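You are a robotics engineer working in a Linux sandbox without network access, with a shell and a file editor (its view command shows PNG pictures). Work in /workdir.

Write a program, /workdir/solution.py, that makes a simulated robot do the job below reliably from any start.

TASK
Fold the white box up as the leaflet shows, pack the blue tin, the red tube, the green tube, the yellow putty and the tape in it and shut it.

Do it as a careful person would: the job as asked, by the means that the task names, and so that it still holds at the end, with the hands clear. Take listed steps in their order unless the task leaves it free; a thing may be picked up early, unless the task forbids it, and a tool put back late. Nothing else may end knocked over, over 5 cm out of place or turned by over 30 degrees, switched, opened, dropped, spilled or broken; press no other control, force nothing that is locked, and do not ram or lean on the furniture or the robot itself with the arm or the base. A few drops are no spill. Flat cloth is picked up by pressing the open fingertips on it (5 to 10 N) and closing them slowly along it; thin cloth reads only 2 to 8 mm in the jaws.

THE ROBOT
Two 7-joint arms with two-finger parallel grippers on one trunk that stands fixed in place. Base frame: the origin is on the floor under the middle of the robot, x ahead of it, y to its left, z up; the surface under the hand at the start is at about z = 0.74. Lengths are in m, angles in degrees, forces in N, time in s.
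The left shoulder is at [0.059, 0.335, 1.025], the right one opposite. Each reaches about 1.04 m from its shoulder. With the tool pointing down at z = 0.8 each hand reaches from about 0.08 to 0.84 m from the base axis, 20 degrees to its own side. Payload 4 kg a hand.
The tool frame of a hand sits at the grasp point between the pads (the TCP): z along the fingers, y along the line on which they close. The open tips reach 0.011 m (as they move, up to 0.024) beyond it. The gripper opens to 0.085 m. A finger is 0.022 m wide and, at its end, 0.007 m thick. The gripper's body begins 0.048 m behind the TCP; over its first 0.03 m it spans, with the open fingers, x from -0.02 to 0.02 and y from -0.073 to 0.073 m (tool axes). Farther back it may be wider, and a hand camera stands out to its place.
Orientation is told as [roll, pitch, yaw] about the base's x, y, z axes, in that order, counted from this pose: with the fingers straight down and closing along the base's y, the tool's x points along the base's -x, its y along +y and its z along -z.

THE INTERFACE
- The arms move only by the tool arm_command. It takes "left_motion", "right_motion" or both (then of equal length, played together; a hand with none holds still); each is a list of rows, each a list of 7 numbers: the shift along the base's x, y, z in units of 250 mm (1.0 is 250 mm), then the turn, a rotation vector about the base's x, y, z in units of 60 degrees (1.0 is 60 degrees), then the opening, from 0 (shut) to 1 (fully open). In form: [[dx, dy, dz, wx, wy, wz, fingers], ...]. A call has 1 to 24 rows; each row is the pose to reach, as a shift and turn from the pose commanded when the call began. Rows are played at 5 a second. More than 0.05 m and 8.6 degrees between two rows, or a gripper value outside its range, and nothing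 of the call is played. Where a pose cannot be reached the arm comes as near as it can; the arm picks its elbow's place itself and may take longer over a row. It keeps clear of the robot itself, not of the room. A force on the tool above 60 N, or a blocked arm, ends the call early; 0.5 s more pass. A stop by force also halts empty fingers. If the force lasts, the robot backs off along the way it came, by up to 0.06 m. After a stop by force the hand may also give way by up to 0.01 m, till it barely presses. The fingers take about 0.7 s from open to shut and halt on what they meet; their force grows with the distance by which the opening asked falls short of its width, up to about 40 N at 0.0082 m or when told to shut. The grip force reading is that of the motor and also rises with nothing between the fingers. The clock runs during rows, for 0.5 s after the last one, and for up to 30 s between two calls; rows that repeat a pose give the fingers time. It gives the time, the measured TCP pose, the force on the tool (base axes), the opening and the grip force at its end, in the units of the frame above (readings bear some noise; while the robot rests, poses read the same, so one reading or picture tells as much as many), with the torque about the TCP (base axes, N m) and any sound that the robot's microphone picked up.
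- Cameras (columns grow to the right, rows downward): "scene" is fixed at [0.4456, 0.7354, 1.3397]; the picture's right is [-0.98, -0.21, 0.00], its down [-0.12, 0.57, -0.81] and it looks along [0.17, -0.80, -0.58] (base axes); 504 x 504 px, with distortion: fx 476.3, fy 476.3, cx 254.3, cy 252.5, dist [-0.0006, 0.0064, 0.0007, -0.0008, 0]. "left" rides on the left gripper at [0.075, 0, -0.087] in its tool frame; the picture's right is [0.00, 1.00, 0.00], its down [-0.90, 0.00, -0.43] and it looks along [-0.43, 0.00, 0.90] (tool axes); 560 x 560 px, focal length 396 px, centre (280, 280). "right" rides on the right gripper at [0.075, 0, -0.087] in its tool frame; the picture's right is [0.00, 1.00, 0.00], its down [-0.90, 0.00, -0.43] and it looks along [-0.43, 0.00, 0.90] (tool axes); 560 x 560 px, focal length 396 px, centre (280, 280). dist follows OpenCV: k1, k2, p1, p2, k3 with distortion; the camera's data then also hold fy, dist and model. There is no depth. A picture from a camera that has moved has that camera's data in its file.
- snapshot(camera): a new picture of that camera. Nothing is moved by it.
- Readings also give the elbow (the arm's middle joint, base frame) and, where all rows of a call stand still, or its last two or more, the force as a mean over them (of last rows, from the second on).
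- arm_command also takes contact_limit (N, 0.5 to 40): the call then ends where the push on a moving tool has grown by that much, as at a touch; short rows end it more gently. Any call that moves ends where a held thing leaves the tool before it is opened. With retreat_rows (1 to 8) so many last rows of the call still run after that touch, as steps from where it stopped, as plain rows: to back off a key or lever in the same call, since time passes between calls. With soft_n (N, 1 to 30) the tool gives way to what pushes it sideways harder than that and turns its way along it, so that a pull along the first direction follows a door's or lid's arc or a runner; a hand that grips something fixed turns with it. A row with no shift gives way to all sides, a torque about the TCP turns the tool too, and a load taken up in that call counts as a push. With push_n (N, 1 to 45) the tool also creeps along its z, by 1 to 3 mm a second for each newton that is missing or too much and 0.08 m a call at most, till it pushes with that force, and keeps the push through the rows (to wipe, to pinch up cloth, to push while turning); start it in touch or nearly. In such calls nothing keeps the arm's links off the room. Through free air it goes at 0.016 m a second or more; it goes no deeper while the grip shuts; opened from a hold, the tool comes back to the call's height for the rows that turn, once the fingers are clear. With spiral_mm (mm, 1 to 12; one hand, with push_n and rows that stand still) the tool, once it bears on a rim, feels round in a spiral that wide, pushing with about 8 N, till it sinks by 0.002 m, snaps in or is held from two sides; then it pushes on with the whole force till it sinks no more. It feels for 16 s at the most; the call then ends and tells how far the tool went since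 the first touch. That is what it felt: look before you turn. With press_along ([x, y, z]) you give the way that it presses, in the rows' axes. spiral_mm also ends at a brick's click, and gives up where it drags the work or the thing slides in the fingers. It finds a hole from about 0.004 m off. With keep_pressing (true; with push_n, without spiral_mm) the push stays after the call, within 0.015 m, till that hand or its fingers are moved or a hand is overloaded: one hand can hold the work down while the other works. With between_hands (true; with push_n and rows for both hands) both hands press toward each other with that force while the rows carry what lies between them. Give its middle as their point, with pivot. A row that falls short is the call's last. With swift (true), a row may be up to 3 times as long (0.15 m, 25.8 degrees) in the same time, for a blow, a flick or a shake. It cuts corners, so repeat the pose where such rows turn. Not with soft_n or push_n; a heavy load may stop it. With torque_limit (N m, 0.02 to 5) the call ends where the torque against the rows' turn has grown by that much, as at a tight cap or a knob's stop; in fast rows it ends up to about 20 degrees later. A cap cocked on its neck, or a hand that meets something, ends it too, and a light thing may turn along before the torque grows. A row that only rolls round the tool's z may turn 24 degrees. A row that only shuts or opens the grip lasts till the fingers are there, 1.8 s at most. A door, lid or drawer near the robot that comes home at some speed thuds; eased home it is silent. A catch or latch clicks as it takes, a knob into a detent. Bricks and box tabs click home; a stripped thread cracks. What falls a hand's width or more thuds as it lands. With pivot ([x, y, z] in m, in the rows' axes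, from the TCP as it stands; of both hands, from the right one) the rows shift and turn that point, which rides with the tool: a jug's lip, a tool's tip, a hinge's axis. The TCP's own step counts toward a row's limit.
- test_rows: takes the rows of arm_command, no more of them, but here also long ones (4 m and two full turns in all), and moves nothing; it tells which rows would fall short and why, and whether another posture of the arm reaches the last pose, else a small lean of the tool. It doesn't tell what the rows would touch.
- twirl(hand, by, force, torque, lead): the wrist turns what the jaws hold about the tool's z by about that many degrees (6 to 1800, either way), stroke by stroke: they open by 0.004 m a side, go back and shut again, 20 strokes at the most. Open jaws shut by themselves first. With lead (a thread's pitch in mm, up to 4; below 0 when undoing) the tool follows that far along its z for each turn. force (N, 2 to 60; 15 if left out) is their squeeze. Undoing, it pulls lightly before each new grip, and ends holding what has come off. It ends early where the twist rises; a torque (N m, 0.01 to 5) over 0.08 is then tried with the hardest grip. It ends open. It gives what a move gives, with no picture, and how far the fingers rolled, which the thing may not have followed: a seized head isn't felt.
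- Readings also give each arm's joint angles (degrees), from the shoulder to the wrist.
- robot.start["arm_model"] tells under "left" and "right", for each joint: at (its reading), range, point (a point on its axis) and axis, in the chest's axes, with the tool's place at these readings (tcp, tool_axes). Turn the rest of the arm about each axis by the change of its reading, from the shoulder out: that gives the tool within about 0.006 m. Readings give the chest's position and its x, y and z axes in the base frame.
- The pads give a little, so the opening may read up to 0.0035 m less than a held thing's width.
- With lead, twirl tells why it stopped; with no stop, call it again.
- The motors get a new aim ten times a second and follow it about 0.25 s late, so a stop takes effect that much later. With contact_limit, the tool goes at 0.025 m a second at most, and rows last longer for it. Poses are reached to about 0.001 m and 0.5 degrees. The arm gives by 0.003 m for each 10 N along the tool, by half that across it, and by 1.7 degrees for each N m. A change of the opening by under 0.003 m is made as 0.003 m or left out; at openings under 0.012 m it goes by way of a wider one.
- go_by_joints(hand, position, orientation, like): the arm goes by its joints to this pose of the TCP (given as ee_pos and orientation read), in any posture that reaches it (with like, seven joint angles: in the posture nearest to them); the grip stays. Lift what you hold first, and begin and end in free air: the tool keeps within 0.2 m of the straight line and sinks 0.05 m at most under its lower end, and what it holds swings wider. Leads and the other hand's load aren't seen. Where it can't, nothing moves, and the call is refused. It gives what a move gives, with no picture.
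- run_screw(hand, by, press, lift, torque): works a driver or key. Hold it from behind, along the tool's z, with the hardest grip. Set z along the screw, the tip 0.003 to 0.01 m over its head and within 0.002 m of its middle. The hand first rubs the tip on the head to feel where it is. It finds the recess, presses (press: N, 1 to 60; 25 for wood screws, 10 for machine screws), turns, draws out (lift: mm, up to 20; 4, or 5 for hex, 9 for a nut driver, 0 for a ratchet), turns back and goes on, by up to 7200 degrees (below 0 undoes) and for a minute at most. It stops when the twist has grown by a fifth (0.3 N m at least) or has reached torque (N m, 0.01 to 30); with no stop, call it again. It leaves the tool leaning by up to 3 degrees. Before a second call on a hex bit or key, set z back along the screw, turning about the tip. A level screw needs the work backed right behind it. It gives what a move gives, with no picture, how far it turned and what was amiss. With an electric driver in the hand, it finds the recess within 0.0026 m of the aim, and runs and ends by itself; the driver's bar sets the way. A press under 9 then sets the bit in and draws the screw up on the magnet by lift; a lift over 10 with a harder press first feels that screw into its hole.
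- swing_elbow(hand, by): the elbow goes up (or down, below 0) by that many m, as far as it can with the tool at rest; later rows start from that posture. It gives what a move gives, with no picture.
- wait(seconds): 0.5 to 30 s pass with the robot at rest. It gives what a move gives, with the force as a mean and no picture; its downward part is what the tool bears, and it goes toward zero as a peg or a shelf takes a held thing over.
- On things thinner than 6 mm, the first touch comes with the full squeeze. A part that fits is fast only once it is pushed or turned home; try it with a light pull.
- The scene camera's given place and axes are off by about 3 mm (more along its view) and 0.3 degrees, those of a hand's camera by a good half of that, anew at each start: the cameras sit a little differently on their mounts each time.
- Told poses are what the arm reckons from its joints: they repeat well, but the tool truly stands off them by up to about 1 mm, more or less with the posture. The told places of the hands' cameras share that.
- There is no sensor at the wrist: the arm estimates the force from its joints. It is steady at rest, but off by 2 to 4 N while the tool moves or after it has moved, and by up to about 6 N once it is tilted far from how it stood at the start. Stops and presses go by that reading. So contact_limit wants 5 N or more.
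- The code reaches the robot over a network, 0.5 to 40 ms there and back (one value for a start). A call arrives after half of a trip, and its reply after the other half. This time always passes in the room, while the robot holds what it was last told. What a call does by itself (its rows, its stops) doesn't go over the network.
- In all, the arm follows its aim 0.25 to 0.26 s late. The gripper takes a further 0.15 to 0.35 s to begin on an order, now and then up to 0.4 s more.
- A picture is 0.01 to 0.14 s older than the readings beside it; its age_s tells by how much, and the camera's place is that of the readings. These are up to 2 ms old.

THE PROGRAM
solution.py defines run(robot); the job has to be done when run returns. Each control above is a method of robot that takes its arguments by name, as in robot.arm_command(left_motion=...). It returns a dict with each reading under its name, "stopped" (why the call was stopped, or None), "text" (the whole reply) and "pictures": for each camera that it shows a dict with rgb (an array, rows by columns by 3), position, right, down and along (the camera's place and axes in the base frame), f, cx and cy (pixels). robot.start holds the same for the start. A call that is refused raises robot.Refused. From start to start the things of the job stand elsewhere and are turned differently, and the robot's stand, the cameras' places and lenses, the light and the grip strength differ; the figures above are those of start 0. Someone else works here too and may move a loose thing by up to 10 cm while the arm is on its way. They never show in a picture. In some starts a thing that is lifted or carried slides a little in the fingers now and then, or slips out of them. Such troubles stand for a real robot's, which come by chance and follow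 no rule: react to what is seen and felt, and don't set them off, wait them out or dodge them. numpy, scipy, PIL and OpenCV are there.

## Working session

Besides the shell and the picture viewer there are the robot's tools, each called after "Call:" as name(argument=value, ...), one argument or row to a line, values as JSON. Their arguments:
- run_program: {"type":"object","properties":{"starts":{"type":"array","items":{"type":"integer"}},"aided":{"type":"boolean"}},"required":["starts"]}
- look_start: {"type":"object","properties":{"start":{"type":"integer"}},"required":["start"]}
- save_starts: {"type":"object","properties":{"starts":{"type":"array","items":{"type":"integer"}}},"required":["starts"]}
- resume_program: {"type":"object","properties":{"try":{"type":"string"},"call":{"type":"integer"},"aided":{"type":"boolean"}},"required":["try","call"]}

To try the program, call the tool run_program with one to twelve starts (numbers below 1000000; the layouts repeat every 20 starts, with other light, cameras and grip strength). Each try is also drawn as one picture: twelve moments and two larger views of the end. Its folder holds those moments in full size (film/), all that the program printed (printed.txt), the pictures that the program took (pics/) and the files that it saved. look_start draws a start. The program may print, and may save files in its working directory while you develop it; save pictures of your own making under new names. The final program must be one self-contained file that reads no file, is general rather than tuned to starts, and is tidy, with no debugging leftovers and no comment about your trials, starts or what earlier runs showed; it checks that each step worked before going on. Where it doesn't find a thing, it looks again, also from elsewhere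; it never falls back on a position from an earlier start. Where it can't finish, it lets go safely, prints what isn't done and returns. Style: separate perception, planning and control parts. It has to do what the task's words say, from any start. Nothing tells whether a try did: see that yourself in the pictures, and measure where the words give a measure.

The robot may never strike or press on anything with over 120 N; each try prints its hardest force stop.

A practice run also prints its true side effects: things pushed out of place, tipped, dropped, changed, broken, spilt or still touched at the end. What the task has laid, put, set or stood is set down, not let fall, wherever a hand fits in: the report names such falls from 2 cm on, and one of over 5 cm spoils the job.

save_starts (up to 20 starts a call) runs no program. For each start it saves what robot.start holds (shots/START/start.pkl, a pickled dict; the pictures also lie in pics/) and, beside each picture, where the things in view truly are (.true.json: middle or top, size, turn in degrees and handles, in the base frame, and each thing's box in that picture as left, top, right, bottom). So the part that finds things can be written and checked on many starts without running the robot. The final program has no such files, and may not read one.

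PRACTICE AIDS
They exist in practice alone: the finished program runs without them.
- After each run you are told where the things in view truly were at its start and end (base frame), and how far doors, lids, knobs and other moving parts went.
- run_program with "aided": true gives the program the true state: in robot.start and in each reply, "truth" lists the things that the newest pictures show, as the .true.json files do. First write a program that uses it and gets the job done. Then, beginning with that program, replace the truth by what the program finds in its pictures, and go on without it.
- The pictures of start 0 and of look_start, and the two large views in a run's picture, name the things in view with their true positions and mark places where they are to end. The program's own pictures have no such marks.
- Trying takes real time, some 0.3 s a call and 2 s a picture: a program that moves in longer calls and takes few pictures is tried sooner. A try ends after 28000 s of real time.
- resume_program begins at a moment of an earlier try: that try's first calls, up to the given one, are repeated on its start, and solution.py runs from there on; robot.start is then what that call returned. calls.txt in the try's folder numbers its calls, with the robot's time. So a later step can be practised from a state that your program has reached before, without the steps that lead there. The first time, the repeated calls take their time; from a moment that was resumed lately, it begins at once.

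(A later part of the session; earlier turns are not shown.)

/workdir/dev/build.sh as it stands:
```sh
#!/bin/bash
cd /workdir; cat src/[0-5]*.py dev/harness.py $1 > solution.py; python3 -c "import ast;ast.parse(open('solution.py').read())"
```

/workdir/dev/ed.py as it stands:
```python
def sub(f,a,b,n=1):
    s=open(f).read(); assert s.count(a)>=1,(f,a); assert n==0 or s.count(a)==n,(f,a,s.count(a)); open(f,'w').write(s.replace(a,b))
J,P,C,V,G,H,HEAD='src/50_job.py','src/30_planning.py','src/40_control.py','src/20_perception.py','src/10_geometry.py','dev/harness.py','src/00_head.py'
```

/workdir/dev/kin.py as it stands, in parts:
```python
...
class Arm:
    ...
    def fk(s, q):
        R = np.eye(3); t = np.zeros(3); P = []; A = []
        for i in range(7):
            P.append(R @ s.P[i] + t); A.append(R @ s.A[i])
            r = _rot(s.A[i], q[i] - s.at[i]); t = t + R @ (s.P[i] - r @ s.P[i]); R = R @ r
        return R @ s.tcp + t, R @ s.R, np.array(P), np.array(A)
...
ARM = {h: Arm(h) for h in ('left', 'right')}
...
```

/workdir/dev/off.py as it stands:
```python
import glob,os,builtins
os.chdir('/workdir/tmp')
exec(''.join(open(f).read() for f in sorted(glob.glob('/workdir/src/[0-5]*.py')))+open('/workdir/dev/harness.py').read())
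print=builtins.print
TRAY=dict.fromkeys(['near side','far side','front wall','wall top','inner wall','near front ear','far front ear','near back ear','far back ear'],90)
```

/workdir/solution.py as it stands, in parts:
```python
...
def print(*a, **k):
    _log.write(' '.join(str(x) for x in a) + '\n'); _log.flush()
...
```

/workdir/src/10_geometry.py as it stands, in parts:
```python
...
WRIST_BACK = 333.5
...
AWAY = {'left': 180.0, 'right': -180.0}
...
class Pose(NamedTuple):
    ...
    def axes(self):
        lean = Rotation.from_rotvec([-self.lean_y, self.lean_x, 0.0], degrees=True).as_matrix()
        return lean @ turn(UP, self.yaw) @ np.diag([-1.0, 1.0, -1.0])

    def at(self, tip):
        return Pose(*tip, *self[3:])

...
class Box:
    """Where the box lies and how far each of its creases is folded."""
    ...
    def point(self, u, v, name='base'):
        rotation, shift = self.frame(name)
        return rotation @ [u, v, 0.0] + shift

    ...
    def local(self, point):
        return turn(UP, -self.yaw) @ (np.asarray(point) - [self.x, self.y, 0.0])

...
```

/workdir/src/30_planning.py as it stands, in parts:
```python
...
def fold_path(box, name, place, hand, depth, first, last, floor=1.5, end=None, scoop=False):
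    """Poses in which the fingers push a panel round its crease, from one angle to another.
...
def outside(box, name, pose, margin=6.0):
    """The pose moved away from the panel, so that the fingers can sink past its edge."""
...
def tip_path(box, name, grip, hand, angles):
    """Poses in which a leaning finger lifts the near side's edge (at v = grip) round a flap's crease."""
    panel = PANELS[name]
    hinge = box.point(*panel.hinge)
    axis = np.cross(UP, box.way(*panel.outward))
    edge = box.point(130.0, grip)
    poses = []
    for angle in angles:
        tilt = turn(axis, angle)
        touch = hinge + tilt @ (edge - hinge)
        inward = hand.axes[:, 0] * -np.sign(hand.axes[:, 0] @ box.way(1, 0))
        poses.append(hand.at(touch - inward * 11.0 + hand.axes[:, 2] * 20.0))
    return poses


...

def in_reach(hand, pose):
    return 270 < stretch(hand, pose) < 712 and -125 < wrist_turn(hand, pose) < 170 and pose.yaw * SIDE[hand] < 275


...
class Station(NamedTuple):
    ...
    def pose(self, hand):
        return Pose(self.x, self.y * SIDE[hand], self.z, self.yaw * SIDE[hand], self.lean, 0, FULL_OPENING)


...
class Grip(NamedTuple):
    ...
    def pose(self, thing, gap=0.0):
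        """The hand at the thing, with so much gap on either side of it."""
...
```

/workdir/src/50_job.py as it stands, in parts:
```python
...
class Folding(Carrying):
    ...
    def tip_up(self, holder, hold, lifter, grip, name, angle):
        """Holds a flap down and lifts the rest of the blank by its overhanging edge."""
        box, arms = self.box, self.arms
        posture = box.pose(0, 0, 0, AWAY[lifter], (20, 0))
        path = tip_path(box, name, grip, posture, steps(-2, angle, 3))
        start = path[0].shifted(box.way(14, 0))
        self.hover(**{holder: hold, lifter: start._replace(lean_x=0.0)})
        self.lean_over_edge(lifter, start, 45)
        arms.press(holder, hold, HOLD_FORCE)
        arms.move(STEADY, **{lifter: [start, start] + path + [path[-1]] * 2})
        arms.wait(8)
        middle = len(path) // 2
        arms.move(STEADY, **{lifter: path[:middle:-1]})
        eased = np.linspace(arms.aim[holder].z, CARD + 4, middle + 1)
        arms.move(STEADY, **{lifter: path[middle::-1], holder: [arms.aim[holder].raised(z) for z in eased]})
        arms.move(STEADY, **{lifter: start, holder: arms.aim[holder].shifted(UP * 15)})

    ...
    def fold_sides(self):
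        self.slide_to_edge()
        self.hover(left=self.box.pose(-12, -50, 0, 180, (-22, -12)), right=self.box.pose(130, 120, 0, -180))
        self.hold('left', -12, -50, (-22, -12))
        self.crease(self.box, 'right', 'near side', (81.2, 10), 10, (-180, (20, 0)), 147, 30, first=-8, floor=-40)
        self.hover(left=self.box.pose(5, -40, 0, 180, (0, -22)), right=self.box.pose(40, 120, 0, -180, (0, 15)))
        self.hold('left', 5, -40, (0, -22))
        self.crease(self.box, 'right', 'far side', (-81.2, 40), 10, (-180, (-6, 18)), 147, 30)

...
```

View /workdir/runs/054_start110/film.png

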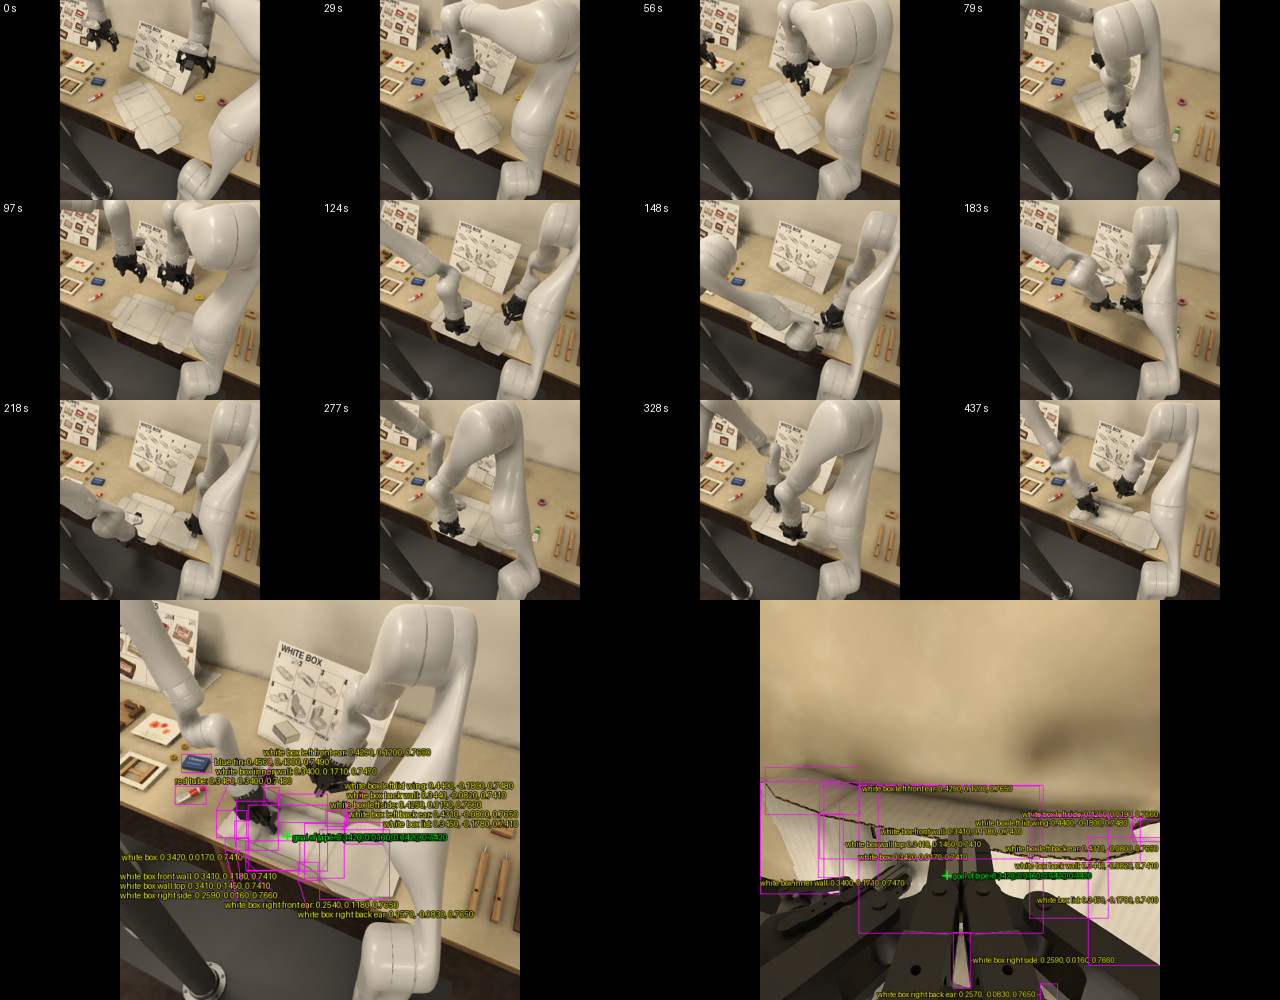

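```bash
cd /workdir; ls runs/016_start9; cut -c1-250 runs/016_start9/log.txt | head; tail -5 runs/016_start9/calls.txt; tail -30 runs/016_start9/solution.py; python3 - <<'EOF'
import sys; sys.path.insert(0,'dev')
from kin import *; from jl import jl
np.set_printoptions(precision=0,suppress=True,linewidth=200)
for r in jl('052_start110'):
    if 208<=r[0]<=224:
        out=[]
        for h,q in (('left',r[4]),('right',r[5])):
            x,R,P,A=ARM[h].fk(np.radians(q)); out+= [P[3]*1000,P[5]*1000]
        print(r[0],*out)
EOF
```

```text
calls.txt
film
film.png
log.txt
pics
printed.txt
solution.py
               L[-15 -31 20] F[ 0 -0 -1] R[-14 199 20] F[-0 1 -3]  box 348.6 59.7 180.1/0 t=19
hold           L[140 50 29] F[-0 1 0] R[-99 126 -11] F[ 3 3 17]  box 348.6 59.7 180.1/0 t=27
   !! the left forearm leant on something, up to 29 N / stops so far: 1 / stopped in row 5 (left hand): the arm was blocked (forearm on the robot's body); the commanded pose is now the measured one
17 18.9 s snapshot
18 24.2 s arm_command
19 25.5 s arm_command
20 27.0 s arm_command
21 31.1 s arm_command
    a.move(STEADY, left=[start, path[0]]); show(a, 'under')
    a.move(STEADY, left=path[:8]); show(a, 'half')
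    a.move(STEADY, left=path[8:]); show(a, 'up'); snap(a, 'scene')
    a.move(STEADY, left=path[:4:-1]); show(a, 'down')
    a.move(STEADY, left=a.aim['left'].shifted(box.way(25, 0)))
    a.move(2.0, right=a.aim['right'].shifted(UP * 22)); show(a, 'eased')
    lift(a)

def crease(a, hand, box, name, place, radius, pose, top, dwell, floor=2.0, first=0, over=CLEAR, back=70, length=None):
    path = fold_path(box, name, place, radius, pose, steps(first, top), floor, length)
    outward = box.frame(PANELS[name].parent)[0] @ [*PANELS[name].outward, 0.0]
    start = path[0].shifted(outward * 5)
    a.move(**{hand: [a.aim[hand].raised(over), start.raised(over), start.raised(over)]})
    a.move(STEADY, **{hand: [start, start] + path + [path[-1]] * 2}); show(a, name)
    if dwell: a.wait(dwell)
    a.move(STEADY, **{hand: fold_path(box, name, place, radius, pose, steps(top, back, 12), floor, length)}); 
    lift(a, over, [hand]); show(a, '  rest')

def sides(a):
    box = see(a)
    hold = box.pose(0, -35, CLEAR, 0, (0, -25))
    a.move(left=hold, right=box.pose(-120, 40, CLEAR, -180, (-10, 20)))
    a.press('left', hold, 22)
    crease(a, 'right', box, 'far side', (-81.2, 35), 38, box.pose(0, 0, 0, -180, (-10, 20)), 150, 30)
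    crease(a, 'right', box, 'near side', (81.2, 35), 40, box.pose(0, 0, 0, -180, (25, 15)), 150, 30, floor=-40, first=-8)
    snap(a, 'scene')
def run(robot):
    a = begin(robot); show(a)
    lift_far(a); print('calls', CALLS)
    sides(a); print('calls', CALLS)
208 [ 343.  234. 1321.] [ 476.  137. 1052.] [ 171. -252. 1423.] [ 214. -104. 1149.]
209 [ 346.  234. 1318.] [ 476.  139. 1048.] [ 171. -252. 1423.] [ 214. -104. 1149.]
210 [ 346.  234. 1318.] [ 476.  138. 1048.] [ 155. -176. 1405.] [ 162.    4. 1147.]
211 [ 346.  234. 1318.] [ 476.  138. 1048.] [ 155. -177. 1405.] [ 161.    3. 1147.]
212 [ 346.  234. 1318.] [ 476.  138. 1048.] [ 107. -162. 1408.] [ 115.    1. 1139.]
213 [ 346.  234. 1318.] [ 476.  138. 1048.] [ 107. -162. 1408.] [ 115.    1. 1139.]
214 [ 346.  234. 1318.] [ 476.  138. 1048.] [  70. -149. 1404.] [  83.    3. 1129.]
215 [ 346.  234. 1318.] [ 476.  138. 1048.] [  70. -149. 1404.] [  83.    3. 1129.]
216 [ 346.  234. 1318.] [ 476.  138. 1048.] [  89.  -88. 1368.] [ 100.    3. 1067.]
217 [ 346.  234. 1318.] [ 476.  138. 1048.] [ 132.  -99. 1369.] [ 166.    4. 1074.]
218 [ 346.  234. 1318.] [ 476.  138. 1048.] [ 132.  -99. 1369.] [ 167.    5. 1074.]
219 [ 346.  234. 1318.] [ 476.  138. 1048.] [ 106. -108. 1379.] [ 121.    4. 1086.]
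220 [ 346.  234. 1318.] [ 476.  138. 1048.] [ 112. -151. 1402.] [ 121.    4. 1128.]
221 [ 303.  247. 1358.] [ 475.  137. 1118.] [ 112. -151. 1402.] [ 121.    4. 1128.]
222 [ 241.  296. 1403.] [ 333.  182. 1125.] [ 248. -351. 1401.] [ 305. -189. 1137.]
223 [ 241.  296. 1403.] [ 334.  182. 1125.] [ 248. -351. 1401.] [ 305. -189. 1137.]
224 [ 241.  296. 1403.] [ 334.  182. 1125.] [ 216. -307. 1415.] [ 305. -189. 1137.]
```

```bash
cd /workdir; python3 - <<'EOF'
exec(open('dev/ed.py').read())
sub(P, """def in_reach(hand, pose):""", """def lean_under(box):
    \"\"\"The lean of a hand that reaches under the overhanging edge, with its wrist clear of the trunk.\"\"\"
    return min(np.degrees(np.arcsin((box.point(148, 0)[0] - 105) / WRIST_BACK)), 20.0), 0.0


def in_reach(hand, pose):""")
sub(P, """        poses.append(hand.at(touch - inward * 11.0 + hand.axes[:, 2] * 20.0))""", """        poses.append(hand.at(touch - inward * 11.0 + hand.axes[:, 2] * 6.8 / inward[2]))""")
sub(J, "posture = box.pose(0, 0, 0, AWAY[lifter], (20, 0))", "posture = box.pose(0, 0, 0, AWAY[lifter], lean_under(box))")
sub(J, "(-180, (20, 0)), 147, 30", "(-180, lean_under(self.box)), 147, 30")
EOF
cat > tmp/t.py <<'EOF'
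exec(open('/workdir/dev/off.py').read())
for x in (342,392):
    b=Box(x,15,180); p=b.pose(0,0,0,180,lean_under(b)); print(lean_under(b))
    for q in tip_path(b,'far side',45,p,[-2,10,58]): print(b.local(q.tip))
    path=fold_path(b,'near side',(81.2,10),b.pose(0,0,0,-180,lean_under(b)),10,-8,147,-40)
    print(b.local(outside(b,'near side',path[0]).tip),[b.local(q.tip).round() for q in path[::4]])
EOF
python3 tmp/t.py; dev/build.sh dev/e0.py
```

```text
(np.float64(15.477894048460573), 0.0)
[133.7  45.  -34.1]
[130.6  45.    9.9]
[ 34.5  45.  152.4]
[146.6  10.  -37.1] [array([127.,  10., -37.]), array([132.,  10.,   1.]), array([121.,  10.,  24.]), array([102.,  10.,  35.]), array([83., 10., 35.]), array([66., 10., 27.])]
(20.0, 0.0)
[133.4  45.  -29.1]
[130.3  45.   15. ]
[ 34.3  45.  157.4]
[146.3  10.  -36.3] [array([128.,  10., -36.]), array([131.,  10.,   1.]), array([120.,  10.,  23.]), array([101.,  10.,  35.]), array([82., 10., 35.]), array([66., 10., 26.])]
```

Call:
run_program(
  starts=[120,122,123,126,129,130,131,132,133,134,135,137],
  aided=true,
)

```text
start 120: the program ran to its end; ended at 1197 s after 652 calls; force stops 0; side effects: none; picture: runs/055_start120/film.png
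truly, at the start (base frame, m): white box middle [0.667, 0.048, 0.741], turned 143.0 degrees; blue tin middle [0.655, 0.324, 0.749], turned -92.0 degrees; white box inside top [0.666, 0.047, 0.742], turned 143.0 degrees; red tube middle [0.53, 0.303, 0.748], turned -18.0 degrees; green tube middle [0.503, -0.265, 0.748], turned -8.0 degrees; yellow putty middle [0.624, -0.333, 0.748], turned -124.0 degrees; tape middle [0.665, -0.253, 0.749], turned 2.0 degrees; white box lid flap middle [0.493, -0.18, 0.741], turned to 0.0 degrees (shut 90.0, open 0.0); white box lid middle [0.548, -0.108, 0.741], turned to 0.0 degrees (shut 90.0, open 0.0); white box left lid wing middle [0.623, -0.168, 0.741], turned to 0.0 degrees (shut 90.0, open 0.0); white box right side middle [0.583, 0.112, 0.741], turned to -0.0 degrees (shut 90.0, open 0.0); white box right front ear middle [0.645, 0.193, 0.741], turned to -0.0 degrees (shut 90.0, open 0.0); white box right lid wing middle [0.47, -0.052, 0.741], turned to 0.0 degrees (shut 90.0, open 0.0); white box right back ear middle [0.523, 0.033, 0.741], turned to 0.0 degrees (shut 90.0, open 0.0); white box back wall middle [0.606, -0.032, 0.741], turned to -0.0 degrees (shut 90.0, open 0.0); white box left back ear middle [0.69, -0.095, 0.741], turned to 0.0 degrees (shut 90.0, open 0.0)
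truly, at the end (base frame, m): white box inside top [0.514, 0.086, 0.742], turned -178.0 degrees; white box lid middle [0.514, 0.081, 0.79], turned to 92.4 degrees (shut 90.0, open 0.0); white box wall top middle [0.512, 0.16, 0.79], turned to 81.1 degrees (shut 90.0, open 0.0); white box lid flap middle [0.512, 0.153, 0.77], turned to 87.3 degrees (shut 90.0, open 0.0); white box inner wall middle [0.512, 0.157, 0.767], turned to 98.0 degrees (shut 90.0, open 0.0); white box right lid wing middle [0.437, 0.082, 0.771], turned to 89.6 degrees (shut 90.0, open 0.0); white box left lid wing middle [0.592, 0.086, 0.771], turned to 87.7 degrees (shut 90.0, open 0.0); white box front wall middle [0.512, 0.163, 0.766], turned to 89.5 degrees (shut 90.0, open 0.0); white box left front ear middle [0.564, 0.161, 0.766], turned to 89.6 degrees (shut 90.0, open 0.0); white box right side middle [0.433, 0.084, 0.766], turned to 89.2 degrees (shut 90.0, open 0.0); white box left side middle [0.596, 0.09, 0.766], turned to 89.2 degrees (shut 90.0, open 0.0); white box back wall middle [0.517, 0.01, 0.766], turned to 87.4 degrees (shut 90.0, open 0.0); white box left back ear middle [0.571, 0.016, 0.766], turned to 89.5 degrees (shut 90.0, open 0.0); frame thumb nut middle [0.598, 0.43, 0.746], turned -90.0 degrees
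truly, parts that move: white box lid flap turns from 90 (shut) to 0 (open) degrees: 0 at the start, 0 to 106 on the way, 87.3 at the end; white box lid turns from 90 (shut) to 0 (open) degrees: 0 at the start, -1.1 to 92.4 on the way, 92.4 at the end; white box left lid wing turns from 90 (shut) to 0 (open) degrees: 0 at the start, 0 to 145.9 on the way, 87.7 at the end; white box right side turns from 90 (shut) to 0 (open) degrees: -0 at the start, -0 to 142.9 on the way, 89.2 at the end; white box right front ear turns from 90 (shut) to 0 (open) degrees: -0 at the start, -14.7 to 142.6 on the way, 89.6 at the end; white box right lid wing turns from 90 (shut) to 0 (open) degrees: 0 at the start, 0 to 150.2 on the way, 89.6 at the end; white box right back ear turns from 90 (shut) to 0 (open) degrees: 0 at the start, -14.7 to 153.3 on the way, 89.5 at the end; white box back wall turns from 90 (shut) to 0 (open) degrees: -0 at the start, -1.7 to 90.5 on the way, 87.4 at the end

start 122: the program ran to its end; ended at 1068 s after 571 calls; force stops 0; side effects: none; picture: runs/055_start122/film.png
truly, at the start (base frame, m): white box middle [0.392, -0.035, 0.741], turned -1.0 degrees; white box inside top [0.392, -0.034, 0.742], turned -1.0 degrees; green tube middle [0.426, -0.308, 0.748], turned 13.0 degrees; yellow putty middle [0.531, -0.31, 0.748], turned 142.0 degrees; tape middle [0.615, -0.345, 0.749], turned 118.0 degrees; white box right back ear middle [0.498, 0.063, 0.741], turned to 0.0 degrees (shut 90.0, open 0.0); white box right lid wing middle [0.49, 0.163, 0.741], turned to 0.0 degrees (shut 90.0, open 0.0); white box right side middle [0.498, -0.036, 0.741], turned to -0.0 degrees (shut 90.0, open 0.0); white box back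 wall middle [0.393, 0.065, 0.741], turned to -0.0 degrees (shut 90.0, open 0.0); white box lid middle [0.394, 0.16, 0.741], turned to 0.0 degrees (shut 90.0, open 0.0); white box lid flap middle [0.395, 0.252, 0.741], turned to 0.0 degrees (shut 90.0, open 0.0); white box inner wall middle [0.39, -0.189, 0.741], turned to -0.0 degrees (shut 90.0, open 0.0); white box left lid wing middle [0.298, 0.165, 0.741], turned to 0.0 degrees (shut 90.0, open 0.0); white box right front ear middle [0.496, -0.138, 0.741], turned to -0.0 degrees (shut 90.0, open 0.0); white box wall top middle [0.39, -0.162, 0.741], turned to -0.0 degrees (shut 90.0, open 0.0); white box left back ear middle [0.288, 0.066, 0.741], turned to 0.0 degrees (shut 90.0, open 0.0)
truly, at the end (base frame, m): white box inside top [0.379, -0.084, 0.742], turned 0.0 degrees; white box lid middle [0.379, -0.079, 0.79], turned to 92.3 degrees (shut 90.0, open 0.0); white box wall top middle [0.379, -0.158, 0.79], turned to 86.3 degrees (shut 90.0, open 0.0); white box lid flap middle [0.379, -0.151, 0.77], turned to 87.3 degrees (shut 90.0, open 0.0); white box inner wall middle [0.379, -0.155, 0.766], turned to 92.8 degrees (shut 90.0, open 0.0); white box left lid wing middle [0.301, -0.082, 0.771], turned to 87.7 degrees (shut 90.0, open 0.0); white box right lid wing middle [0.457, -0.082, 0.771], turned to 87.8 degrees (shut 90.0, open 0.0); white box front wall middle [0.379, -0.161, 0.766], turned to 89.4 degrees (shut 90.0, open 0.0); white box left side middle [0.298, -0.085, 0.766], turned to 89.1 degrees (shut 90.0, open 0.0); white box right side middle [0.461, -0.085, 0.766], turned to 89.4 degrees (shut 90.0, open 0.0); white box back wall middle [0.379, -0.008, 0.766], turned to 87.4 degrees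 (shut 90.0, open 0.0); white box right back ear middle [0.434, -0.012, 0.766], turned to 89.4 degrees (shut 90.0, open 0.0)
truly, parts that move: white box right back ear turns from 90 (shut) to 0 (open) degrees: 0 at the start, -14.8 to 149.2 on the way, 89.4 at the end; white box right lid wing turns from 90 (shut) to 0 (open) degrees: 0 at the start, 0 to 143.7 on the way, 87.8 at the end; white box right side turns from 90 (shut) to 0 (open) degrees: -0 at the start, -0 to 143 on the way, 89.4 at the end; white box back wall turns from 90 (shut) to 0 (open) degrees: -0 at the start, -2 to 90.5 on the way, 87.4 at the end; white box lid turns from 90 (shut) to 0 (open) degrees: 0 at the start, -1.1 to 92.3 on the way, 92.3 at the end; white box lid flap turns from 90 (shut) to 0 (open) degrees: 0 at the start, 0 to 105.2 on the way, 87.3 at the end; white box inner wall turns from 90 (shut) to 0 (open) degrees: -0 at the start, -0 to 123.1 on the way, 92.8 at the end; white box left lid wing turns from 90 (shut) to 0 (open) degrees: 0 at the start, 0 to 146.9 on the way, 87.7 at the end

start 123: the program ran to its end; ended at 1147 s after 645 calls; force stops 0; side effects: none; picture: runs/055_start123/film.png
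truly, at the start (base frame, m): white box middle [0.568, -0.062, 0.741], turned -171.0 degrees; blue tin middle [0.694, 0.313, 0.749], turned 65.0 degrees; white box inside top [0.569, -0.064, 0.742], turned -171.0 degrees; red tube middle [0.543, 0.262, 0.748], turned 30.0 degrees; green tube middle [0.522, -0.397, 0.748], turned 6.0 degrees; yellow putty middle [0.756, -0.193, 0.748], turned 161.0 degrees; tape middle [0.736, -0.429, 0.749], turned -87.0 degrees; white box right lid wing middle [0.506, -0.274, 0.741], turned to 0.0 degrees (shut 90.0, open 0.0); white box lid flap middle [0.614, -0.345, 0.741], turned to 0.0 degrees (shut 90.0, open 0.0); white box lid middle [0.6, -0.255, 0.741], turned to 0.0 degrees (shut 90.0, open 0.0); white box inner wall middle [0.544, 0.09, 0.741], turned to -0.0 degrees (shut 90.0, open 0.0); white box wall top middle [0.548, 0.063, 0.741], turned to -0.0 degrees (shut 90.0, open 0.0); easel upright middle [0.577, -0.515, 0.748], turned -90.0 degrees; white box front wall middle [0.552, 0.037, 0.741], turned to -0.0 degrees (shut 90.0, open 0.0); white box right back ear middle [0.48, -0.177, 0.741], turned to 0.0 degrees (shut 90.0, open 0.0); white box right front ear middle [0.448, 0.022, 0.741], turned to -0.0 degrees (shut 90.0, open 0.0)
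truly, at the end (base frame, m): white box inside top [0.509, 0.085, 0.742], turned -179.0 degrees; white box lid middle [0.509, 0.08, 0.789], turned to 93.2 degrees (shut 90.0, open 0.0); white box wall top middle [0.508, 0.159, 0.79], turned to 83.8 degrees (shut 90.0, open 0.0); white box lid flap middle [0.508, 0.152, 0.768], turned to 86.5 degrees (shut 90.0, open 0.0); white box inner wall middle [0.508, 0.156, 0.766], turned to 95.3 degrees (shut 90.0, open 0.0); white box left lid wing middle [0.587, 0.084, 0.77], turned to 87.8 degrees (shut 90.0, open 0.0); white box right lid wing middle [0.432, 0.082, 0.77], turned to 88.0 degrees (shut 90.0, open 0.0); white box front wall middle [0.508, 0.162, 0.766], turned to 89.4 degrees (shut 90.0, open 0.0); white box left front ear middle [0.561, 0.16, 0.766], turned to 89.6 degrees (shut 90.0, open 0.0); white box left side middle [0.591, 0.087, 0.766], turned to 89.3 degrees (shut 90.0, open 0.0); white box right side middle [0.428, 0.085, 0.766], turned to 89.3 degrees (shut 90.0, open 0.0); white box back wall middle [0.51, 0.01, 0.766], turned to 87.5 degrees (shut 90.0, open 0.0); white box left back ear middle [0.565, 0.014, 0.766], turned to 89.4 degrees (shut 90.0, open 0.0)
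truly, parts that move: white box right lid wing turns from 90 (shut) to 0 (open) degrees: 0 at the start, 0 to 147.7 on the way, 88 at the end; white box lid flap turns from 90 (shut) to 0 (open) degrees: 0 at the start, 0 to 110.1 on the way, 86.5 at the end; white box lid turns from 90 (shut) to 0 (open) degrees: 0 at the start, -1 to 93.2 on the way, 93.2 at the end; white box inner wall turns from 90 (shut) to 0 (open) degrees: -0 at the start, -0 to 122.7 on the way, 95.3 at the end; white box wall top turns from 90 (shut) to 0 (open) degrees: -0 at the start, -3.4 to 86.2 on the way, 83.8 at the end; white box front wall turns from 90 (shut) to 0 (open) degrees: -0 at the start, -1.9 to 90.7 on the way, 89.4 at the end; white box right back ear turns from 90 (shut) to 0 (open) degrees: 0 at the start, -12 to 154 on the way, 89.6 at the end; white box right front ear turns from 90 (shut) to 0 (open) degrees: -0 at the start, -12 to 142.6 on the way, 89.6 at the end

start 126: the program ran to its end; ended at 747 s after 435 calls; force stops 0; side effects: none; picture: runs/055_start126/film.png
truly, at the start (base frame, m): white box middle [0.415, 0.098, 0.741], turned -170.0 degrees; blue tin middle [0.665, 0.039, 0.749], turned -12.0 degrees; white box inside top [0.415, 0.097, 0.742], turned -170.0 degrees; red tube middle [0.377, 0.305, 0.748], turned -10.0 degrees; green tube middle [0.412, -0.294, 0.748], turned 7.0 degrees; yellow putty middle [0.747, -0.279, 0.748], turned -171.0 degrees; tape middle [0.633, -0.128, 0.749], turned -149.0 degrees; white box lid flap middle [0.465, -0.184, 0.741], turned to 0.0 degrees (shut 90.0, open 0.0); easel upright middle [0.477, -0.415, 0.748], turned -90.0 degrees; easel upright middle [0.477, -0.467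, 0.748], turned -90.0 degrees; top clamp middle [0.647, -0.445, 0.749], turned -90.0 degrees; white box lid middle [0.449, -0.094, 0.741], turned to 0.0 degrees (shut 90.0, open 0.0); white box left lid wing middle [0.544, -0.081, 0.741], turned to 0.0 degrees (shut 90.0, open 0.0); white box front wall middle [0.398, 0.197, 0.741], turned to -0.0 degrees (shut 90.0, open 0.0); white box left side middle [0.519, 0.117, 0.741], turned to -0.0 degrees (shut 90.0, open 0.0); white box wall top middle [0.393, 0.223, 0.741], turned to -0.0 degrees (shut 90.0, open 0.0)
truly, at the end (base frame, m): white box middle [0.392, 0.016, 0.741], turned -176.0 degrees; blue tin middle [0.665, 0.039, 0.749], turned -12.0 degrees; white box inside top [0.392, 0.014, 0.743], turned -176.0 degrees; red tube middle [0.382, 0.316, 0.748], turned -1.0 degrees; green tube middle [0.538, -0.334, 0.748], turned -1.0 degrees; yellow putty middle [0.747, -0.279, 0.748], turned -171.0 degrees; tape middle [0.633, -0.128, 0.749], turned -149.0 degrees; white box left back ear middle [0.48, -0.054, 0.777], turned to 82.1 degrees (shut 90.0, open 0.0); white box left front ear middle [0.485, 0.125, 0.756], turned to -2.9 degrees (shut 90.0, open 0.0); white box inner wall middle [0.381, 0.168, 0.748], turned to 16.8 degrees (shut 90.0, open 0.0); white box left lid wing middle [0.5, -0.176, 0.748], turned to 22.7 degrees (shut 90.0, open 0.0); white box right front ear middle [0.331, 0.089, 0.769], turned to 81.1 degrees (shut 90.0, open 0.0); white box lid middle [0.406, -0.179, 0.741], turned to -0.1 degrees (shut 90.0, open 0.0); white box right back ear middle [0.34, -0.064, 0.768], turned to 83.0 degrees (shut 90.0, open 0.0); white box wall top middle [0.383, 0.143, 0.741], turned to -1.0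 degrees (shut 90.0, open 0.0); white box front wall middle [0.385, 0.116, 0.741], turned to 0.3 degrees (shut 90.0, open 0.0)
truly, parts that move: white box lid flap turns from 90 (shut) to 0 (open) degrees: 0 at the start, 0 to 54.4 on the way, 17 at the end; white box lid turns from 90 (shut) to 0 (open) degrees: 0 at the start, -1.3 to 2.7 on the way, -0.1 at the end; white box left lid wing turns from 90 (shut) to 0 (open) degrees: 0 at the start, 0 to 53 on the way, 22.7 at the end; white box front wall turns from 90 (shut) to 0 (open) degrees: -0 at the start, -1.8 to 3.9 on the way, 0.3 at the end; white box left side turns from 90 (shut) to 0 (open) degrees: -0 at the start, -0 to 144.1 on the way, 40.5 at the end; white box wall top turns from 90 (shut) to 0 (open) degrees: -0 at the start, -3.2 to 14 on the way, -1 at the end; white box right lid wing turns from 90 (shut) to 0 (open) degrees: 0 at the start, 0 to 62.7 on the way, 34 at the end; white box left front ear turns from 90 (shut) to 0 (open) degrees: -0 at the start, -19 to 7.6 on the way, -2.9 at the end

start 129: the program ran to its end; ended at 1084 s after 586 calls; force stops 0; side effects: none; picture: runs/055_start129/film.png
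truly, at the start (base frame, m): white box middle [0.435, 0.039, 0.741], turned -179.0 degrees; blue tin middle [0.528, 0.34, 0.749], turned 142.0 degrees; white box inside top [0.435, 0.037, 0.742], turned -179.0 degrees; red tube middle [0.368, 0.287, 0.748], turned 13.0 degrees; green tube middle [0.438, -0.324, 0.748], turned 13.0 degrees; yellow putty middle [0.602, -0.139, 0.748], turned 39.0 degrees; tape middle [0.603, -0.275, 0.749], turned 103.0 degrees; white box left lid wing middle [0.535, -0.158, 0.741], turned to 0.0 degrees (shut 90.0, open 0.0); white box lid flap middle [0.441, -0.248, 0.741], turned to 0.0 degrees (shut 90.0, open 0.0); white box lid middle [0.439, -0.157, 0.741], turned to 0.0 degrees (shut 90.0, open 0.0); white box left back ear middle [0.542, -0.059, 0.741], turned to 0.0 degrees (shut 90.0, open 0.0); white box back wall middle [0.437, -0.061, 0.741], turned to -0.0 degrees (shut 90.0, open 0.0); white box right lid wing middle [0.343, -0.162, 0.741], turned to 0.0 degrees (shut 90.0, open 0.0); white box right back ear middle [0.332, -0.063, 0.741], turned to 0.0 degrees (shut 90.0, open 0.0); white box wall top middle [0.433, 0.166, 0.741], turned to -0.0 degrees (shut 90.0, open 0.0); white box inner wall middle [0.432, 0.192, 0.741], turned to -0.0 degrees (shut 90.0, open 0.0)
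truly, at the end (base frame, m): white box inside top [0.38, 0.088, 0.742], turned 180.0 degrees; white box lid middle [0.38, 0.084, 0.789], turned to 92.8 degrees (shut 90.0, open 0.0); white box wall top middle [0.38, 0.163, 0.79], turned to 88.4 degrees (shut 90.0, open 0.0); white box lid flap middle [0.38, 0.156, 0.769], turned to 86.9 degrees (shut 90.0, open 0.0); white box inner wall middle [0.38, 0.16, 0.766], turned to 90.7 degrees (shut 90.0, open 0.0); white box right lid wing middle [0.302, 0.087, 0.771], turned to 87.8 degrees (shut 90.0, open 0.0); white box left lid wing middle [0.458, 0.086, 0.771], turned to 87.9 degrees (shut 90.0, open 0.0); white box front wall middle [0.38, 0.166, 0.766], turned to 89.4 degrees (shut 90.0, open 0.0); white box right side middle [0.298, 0.09, 0.766], turned to 89.2 degrees (shut 90.0, open 0.0); white box left side middle [0.461, 0.09, 0.766], turned to 89.9 degrees (shut 90.0, open 0.0); white box back wall middle [0.38, 0.013, 0.766], turned to 87.5 degrees (shut 90.0, open 0.0); white box left back ear middle [0.434, 0.017, 0.765], turned to 89.4 degrees (shut 90.0, open 0.0); box leaflet middle [0.769, 0.047, 0.873], turned -93.0 degrees
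truly, parts that move: white box left lid wing turns from 90 (shut) to 0 (open) degrees: 0 at the start, 0 to 142.7 on the way, 87.9 at the end; white box lid flap turns from 90 (shut) to 0 (open) degrees: 0 at the start, 0 to 106.4 on the way, 86.9 at the end; white box lid turns from 90 (shut) to 0 (open) degrees: 0 at the start, -0.7 to 92.8 on the way, 92.8 at the end; white box left back ear turns from 90 (shut) to 0 (open) degrees: 0 at the start, -14.6 to 151.7 on the way, 89.4 at the end; white box back wall turns from 90 (shut) to 0 (open) degrees: -0 at the start, -2.1 to 90.5 on the way, 87.5 at the end; white box right lid wing turns from 90 (shut) to 0 (open) degrees: 0 at the start, 0 to 147.3 on the way, 87.8 at the end; white box right back ear turns from 90 (shut) to 0 (open) degrees: 0 at the start, -17.7 to 150.4 on the way, 89.4 at the end; white box wall top turns from 90 (shut) to 0 (open) degrees: -0 at the start, -3 to 92.8 on the way, 88.4 at the end

start 130: the program ran to its end; ended at 1150 s after 618 calls; force stops 0; side effects: none; picture: runs/055_start130/film.png
truly, at the start (base frame, m): white box middle [0.415, 0.078, 0.741], turned 145.0 degrees; blue tin middle [0.456, 0.401, 0.749], turned -78.0 degrees; white box inside top [0.414, 0.077, 0.742], turned 145.0 degrees; red tube middle [0.348, 0.34, 0.748], turned -34.0 degrees; green tube middle [0.409, -0.334, 0.748], turned 5.0 degrees; yellow putty middle [0.593, -0.204, 0.748], turned 117.0 degrees; tape middle [0.616, -0.332, 0.749], turned 129.0 degrees; white box left back ear middle [0.443, -0.064, 0.741], turned to 0.0 degrees (shut 90.0, open 0.0); white box left lid wing middle [0.378, -0.139, 0.741], turned to 0.0 degrees (shut 90.0, open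 0.0); white box inner wall middle [0.505, 0.204, 0.741], turned to -0.0 degrees (shut 90.0, open 0.0); white box left side middle [0.501, 0.017, 0.741], turned to -0.0 degrees (shut 90.0, open 0.0); white box wall top middle [0.489, 0.182, 0.741], turned to -0.0 degrees (shut 90.0, open 0.0); white box front wall middle [0.473, 0.16, 0.741], turned to -0.0 degrees (shut 90.0, open 0.0); white box right front ear middle [0.389, 0.222, 0.741], turned to -0.0 degrees (shut 90.0, open 0.0); white box back wall middle [0.357, -0.003, 0.741], turned to -0.0 degrees (shut 90.0, open 0.0); white box lid middle [0.302, -0.081, 0.741], turned to -0.0 degrees (shut 90.0, open 0.0)
truly, at the end (base frame, m): white box inside top [0.38, 0.087, 0.742], turned -178.0 degrees; white box lid middle [0.381, 0.082, 0.79], turned to 92.5 degrees (shut 90.0, open 0.0); white box wall top middle [0.378, 0.161, 0.79], turned to 86.2 degrees (shut 90.0, open 0.0); white box lid flap middle [0.378, 0.154, 0.77], turned to 87.2 degrees (shut 90.0, open 0.0); white box inner wall middle [0.378, 0.158, 0.766], turned to 93.0 degrees (shut 90.0, open 0.0); white box right lid wing middle [0.303, 0.083, 0.771], turned to 87.9 degrees (shut 90.0, open 0.0); white box left lid wing middle [0.458, 0.088, 0.771], turned to 87.8 degrees (shut 90.0, open 0.0); white box front wall middle [0.378, 0.164, 0.766], turned to 89.4 degrees (shut 90.0, open 0.0); white box right side middle [0.299, 0.086, 0.766], turned to 89.2 degrees (shut 90.0, open 0.0); white box left side middle [0.462, 0.091, 0.766], turned to 89.3 degrees (shut 90.0, open 0.0); white box back wall middle [0.383, 0.012, 0.766], turned to 87.4 degrees (shut 90.0, open 0.0); white box left back ear middle [0.437, 0.017, 0.766], turned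 to 89.4 degrees (shut 90.0, open 0.0); box leaflet middle [0.711, 0.08, 0.873], turned -101.0 degrees
truly, parts that move: white box left back ear turns from 90 (shut) to 0 (open) degrees: 0 at the start, -17.6 to 151.4 on the way, 89.4 at the end; white box left lid wing turns from 90 (shut) to 0 (open) degrees: 0 at the start, 0 to 142.4 on the way, 87.8 at the end; white box inner wall turns from 90 (shut) to 0 (open) degrees: -0 at the start, -0 to 123 on the way, 93 at the end; white box left side turns from 90 (shut) to 0 (open) degrees: -0 at the start, -0 to 143.6 on the way, 89.3 at the end; white box wall top turns from 90 (shut) to 0 (open) degrees: -0 at the start, -4 to 90.9 on the way, 86.2 at the end; white box front wall turns from 90 (shut) to 0 (open) degrees: -0 at the start, -2.5 to 90.7 on the way, 89.4 at the end; white box right front ear turns from 90 (shut) to 0 (open) degrees: -0 at the start, -18.4 to 142.8 on the way, 89.6 at the end; white box back wall turns from 90 (shut) to 0 (open) degrees: -0 at the start, -2.6 to 90.5 on the way, 87.4 at the end

start 131: the program ran to its end; ended at 1143 s after 635 calls; force stops 0; side effects: none; picture: runs/055_start131/film.png
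truly, at the start (base frame, m): white box middle [0.557, -0.008, 0.741], turned 179.0 degrees; blue tin middle [0.444, 0.359, 0.749], turned 71.0 degrees; white box inside top [0.557, -0.01, 0.742], turned 179.0 degrees; red tube middle [0.549, 0.207, 0.748], turned -22.0 degrees; green tube middle [0.531, -0.38, 0.748], turned -6.0 degrees; yellow putty middle [0.736, -0.324, 0.748], turned 80.0 degrees; tape middle [0.725, -0.13, 0.749], turned -3.0 degrees; white box right front ear middle [0.454, 0.096, 0.741], turned to -0.0 degrees (shut 90.0, open 0.0); white box lid middle [0.552, -0.204, 0.741], turned to 0.0 degrees (shut 90.0, open 0.0); white box right lid wing middle [0.456, -0.205, 0.741], turned to 0.0 degrees (shut 90.0, open 0.0); white box wall top middle [0.56, 0.119, 0.741], turned to -0.0 degrees (shut 90.0, open 0.0); white box inner wall middle [0.561, 0.146, 0.741], turned to -0.0 degrees (shut 90.0, open 0.0); white box front wall middle [0.559, 0.092, 0.741], turned to -0.0 degrees (shut 90.0, open 0.0); white box lid flap middle [0.55, -0.295, 0.741], turned to 0.0 degrees (shut 90.0, open 0.0); white box back wall middle [0.554, -0.108, 0.741], turned to -0.0 degrees (shut 90.0, open 0.0); white box right side middle [0.451, -0.006, 0.741], turned to -0.0 degrees (shut 90.0, open 0.0)
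truly, at the end (base frame, m): white box inside top [0.46, 0.085, 0.742], turned -180.0 degrees; white box lid middle [0.46, 0.08, 0.791], turned to 91.7 degrees (shut 90.0, open 0.0); white box wall top middle [0.459, 0.16, 0.79], turned to 86.4 degrees (shut 90.0, open 0.0); white box lid flap middle [0.459, 0.153, 0.772], turned to 87.9 degrees (shut 90.0, open 0.0); white box right lid wing middle [0.383, 0.083, 0.772], turned to 89.5 degrees (shut 90.0, open 0.0); white box left lid wing middle [0.538, 0.085, 0.772], turned to 87.9 degrees (shut 90.0, open 0.0); white box inner wall middle [0.459, 0.157, 0.766], turned to 92.7 degrees (shut 90.0, open 0.0); white box front wall middle [0.459, 0.163, 0.766], turned to 89.4 degrees (shut 90.0, open 0.0); white box right side middle [0.378, 0.086, 0.766], turned to 89.1 degrees (shut 90.0, open 0.0); white box left side middle [0.541, 0.087, 0.766], turned to 90.1 degrees (shut 90.0, open 0.0); white box back wall middle [0.461, 0.01, 0.766], turned to 87.4 degrees (shut 90.0, open 0.0); white box left back ear middle [0.515, 0.014, 0.765], turned to 89.4 degrees (shut 90.0, open 0.0); frame thumb nut middle [0.548, 0.43, 0.746], turned -90.0 degrees
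truly, parts that move: white box right front ear turns from 90 (shut) to 0 (open) degrees: -0 at the start, -18.1 to 143.4 on the way, 89.6 at the end; white box lid turns from 90 (shut) to 0 (open) degrees: 0 at the start, -1 to 91.7 on the way, 91.7 at the end; white box right lid wing turns from 90 (shut) to 0 (open) degrees: 0 at the start, 0 to 150.6 on the way, 89.5 at the end; white box wall top turns from 90 (shut) to 0 (open) degrees: -0 at the start, -3.2 to 89.8 on the way, 86.4 at the end; white box inner wall turns from 90 (shut) to 0 (open) degrees: -0 at the start, -0 to 122.6 on the way, 92.7 at the end; white box front wall turns from 90 (shut) to 0 (open) degrees: -0 at the start, -1.8 to 90.7 on the way, 89.4 at the end; white box lid flap turns from 90 (shut) to 0 (open) degrees: 0 at the start, 0 to 109.3 on the way, 87.9 at the end; white box back wall turns from 90 (shut) to 0 (open) degrees: -0 at the start, -1.7 to 90.5 on the way, 87.4 at the end

start 132: the program ran to its end; ended at 1179 s after 645 calls; force stops 0; side effects: none; picture: runs/055_start132/film.png
truly, at the start (base frame, m): white box middle [0.611, -0.001, 0.741], turned 150.0 degrees; blue tin middle [0.67, 0.273, 0.749], turned -171.0 degrees; white box inside top [0.61, -0.003, 0.742], turned 150.0 degrees; red tube middle [0.517, 0.154, 0.748], turned 13.0 degrees; green tube middle [0.567, -0.352, 0.748], turned 19.0 degrees; yellow putty middle [0.67, -0.228, 0.748], turned 57.0 degrees; tape middle [0.77, -0.19, 0.749], turned -126.0 degrees; white box right front ear middle [0.571, 0.14, 0.741], turned to -0.0 degrees (shut 90.0, open 0.0); white box right side middle [0.52, 0.051, 0.741], turned to -0.0 degrees (shut 90.0, open 0.0); white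 box front wall middle [0.661, 0.085, 0.741], turned to -0.0 degrees (shut 90.0, open 0.0); white box wall top middle [0.675, 0.109, 0.741], turned to -0.0 degrees (shut 90.0, open 0.0); white box inner wall middle [0.688, 0.132, 0.741], turned to -0.0 degrees (shut 90.0, open 0.0); white box right back ear middle [0.47, -0.035, 0.741], turned to 0.0 degrees (shut 90.0, open 0.0); white box right lid wing middle [0.429, -0.126, 0.741], turned to 0.0 degrees (shut 90.0, open 0.0); white box lid flap middle [0.468, -0.25, 0.741], turned to 0.0 degrees (shut 90.0, open 0.0); white box lid middle [0.514, -0.171, 0.741], turned to 0.0 degrees (shut 90.0, open 0.0)
truly, at the end (base frame, m): white box inside top [0.512, 0.086, 0.742], turned -178.0 degrees; white box lid middle [0.512, 0.081, 0.79], turned to 91.7 degrees (shut 90.0, open 0.0); white box wall top middle [0.51, 0.161, 0.79], turned to 83.3 degrees (shut 90.0, open 0.0); white box lid flap middle [0.51, 0.153, 0.771], turned to 88.0 degrees (shut 90.0, open 0.0); white box inner wall middle [0.51, 0.157, 0.767], turned to 95.8 degrees (shut 90.0, open 0.0); white box right lid wing middle [0.435, 0.082, 0.772], turned to 88.4 degrees (shut 90.0, open 0.0); white box left lid wing middle [0.59, 0.088, 0.772], turned to 87.7 degrees (shut 90.0, open 0.0); white box front wall middle [0.51, 0.163, 0.766], turned to 89.4 degrees (shut 90.0, open 0.0); white box left front ear middle [0.562, 0.162, 0.766], turned to 89.6 degrees (shut 90.0, open 0.0); white box right side middle [0.431, 0.085, 0.766], turned to 89.1 degrees (shut 90.0, open 0.0); white box left side middle [0.594, 0.09, 0.766], turned to 89.2 degrees (shut 90.0, open 0.0); white box back wall middle [0.515, 0.011, 0.766], turned to 87.9 degrees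 (shut 90.0, open 0.0); white box left back ear middle [0.57, 0.017, 0.766], turned to 89.4 degrees (shut 90.0, open 0.0); frame thumb nut middle [0.598, 0.43, 0.746], turned -90.0 degrees; box leaflet middle [0.947, -0.026, 0.873], turned -93.0 degrees
truly, parts that move: white box right front ear turns from 90 (shut) to 0 (open) degrees: -0 at the start, -13.4 to 144.2 on the way, 89.6 at the end; white box right side turns from 90 (shut) to 0 (open) degrees: -0 at the start, -0 to 142.2 on the way, 89.1 at the end; white box front wall turns from 90 (shut) to 0 (open) degrees: -0 at the start, -1.7 to 91 on the way, 89.4 at the end; white box wall top turns from 90 (shut) to 0 (open) degrees: -0 at the start, -2.9 to 87.4 on the way, 83.3 at the end; white box inner wall turns from 90 (shut) to 0 (open) degrees: -0 at the start, -0 to 124 on the way, 95.8 at the end; white box right back ear turns from 90 (shut) to 0 (open) degrees: 0 at the start, -13.4 to 154.3 on the way, 89.4 at the end; white box right lid wing turns from 90 (shut) to 0 (open) degrees: 0 at the start, 0 to 148.2 on the way, 88.4 at the end; white box lid flap turns from 90 (shut) to 0 (open) degrees: 0 at the start, 0 to 107.7 on the way, 88 at the end

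start 133: the program ran to its end; ended at 1157 s after 633 calls; force stops 0; side effects: none; picture: runs/055_start133/film.png
truly, at the start (base frame, m): white box middle [0.551, 0.04, 0.741], turned -177.0 degrees; blue tin middle [0.665, 0.322, 0.749], turned -44.0 degrees; white box inside top [0.551, 0.039, 0.742], turned -177.0 degrees; red tube middle [0.529, 0.265, 0.748], turned -1.0 degrees; green tube middle [0.476, -0.318, 0.748], turned -4.0 degrees; yellow putty middle [0.703, -0.338, 0.748], turned -33.0 degrees; tape middle [0.599, -0.453, 0.749], turned 1.0 degrees; white box lid flap middle [0.567, -0.246, 0.741], turned to 0.0 degrees (shut 90.0, open 0.0); white box right lid wing middle [0.466, -0.163, 0.741], turned to 0.0 degrees (shut 90.0, open 0.0); white box lid middle [0.562, -0.155, 0.741], turned to 0.0 degrees (shut 90.0, open 0.0); white box right front ear middle [0.44, 0.136, 0.741], turned to -0.0 degrees (shut 90.0, open 0.0); white box wall top middle [0.544, 0.167, 0.741], turned to -0.0 degrees (shut 90.0, open 0.0); white box front wall middle [0.546, 0.14, 0.741], turned to -0.0 degrees (shut 90.0, open 0.0); white box inner wall middle [0.543, 0.194, 0.741], turned to -0.0 degrees (shut 90.0, open 0.0); white box right side middle [0.446, 0.035, 0.741], turned to -0.0 degrees (shut 90.0, open 0.0); white box right back ear middle [0.451, -0.065, 0.741], turned to 0.0 degrees (shut 90.0, open 0.0)
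truly, at the end (base frame, m): white box inside top [0.512, 0.085, 0.742], turned -178.0 degrees; white box lid middle [0.512, 0.08, 0.79], turned to 92.1 degrees (shut 90.0, open 0.0); white box wall top middle [0.51, 0.159, 0.79], turned to 83.4 degrees (shut 90.0, open 0.0); white box lid flap middle [0.51, 0.152, 0.771], turned to 87.5 degrees (shut 90.0, open 0.0); white box right lid wing middle [0.434, 0.081, 0.772], turned to 87.7 degrees (shut 90.0, open 0.0); white box inner wall middle [0.51, 0.156, 0.767], turned to 95.7 degrees (shut 90.0, open 0.0); white box left lid wing middle [0.59, 0.085, 0.772], turned to 87.7 degrees (shut 90.0, open 0.0); white box front wall middle [0.51, 0.162, 0.766], turned to 89.4 degrees (shut 90.0, open 0.0); white box right side middle [0.43, 0.084, 0.766], turned to 89.1 degrees (shut 90.0, open 0.0); white box left front ear middle [0.562, 0.16, 0.766], turned to 89.6 degrees (shut 90.0, open 0.0); white box left side middle [0.594, 0.088, 0.766], turned to 89.2 degrees (shut 90.0, open 0.0); white box back wall middle [0.514, 0.009, 0.766], turned to 87.4 degrees (shut 90.0, open 0.0); white box left back ear middle [0.569, 0.015, 0.766], turned to 89.4 degrees (shut 90.0, open 0.0); box leaflet middle [0.92, -0.142, 0.873], turned -86.0 degrees; frame thumb nut middle [0.598, 0.43, 0.746], turned -90.0 degrees
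truly, parts that move: white box lid flap turns from 90 (shut) to 0 (open) degrees: 0 at the start, 0 to 108 on the way, 87.5 at the end; white box right lid wing turns from 90 (shut) to 0 (open) degrees: 0 at the start, 0 to 146.4 on the way, 87.7 at the end; white box lid turns from 90 (shut) to 0 (open) degrees: 0 at the start, -1 to 92.1 on the way, 92.1 at the end; white box right front ear turns from 90 (shut) to 0 (open) degrees: -0 at the start, -13 to 142.8 on the way, 89.6 at the end; white box wall top turns from 90 (shut) to 0 (open) degrees: -0 at the start, -2.9 to 85.6 on the way, 83.4 at the end; white box front wall turns from 90 (shut) to 0 (open) degrees: -0 at the start, -1.7 to 91.4 on the way, 89.4 at the end; white box inner wall turns from 90 (shut) to 0 (open) degrees: -0 at the start, -0 to 124.4 on the way, 95.7 at the end; white box right side turns from 90 (shut) to 0 (open) degrees: -0 at the start, -0 to 142.1 on the way, 89.1 at the end

start 134: the program ran to its end; ended at 1155 s after 648 calls; force stops 0; side effects: none; picture: runs/055_start134/film.png
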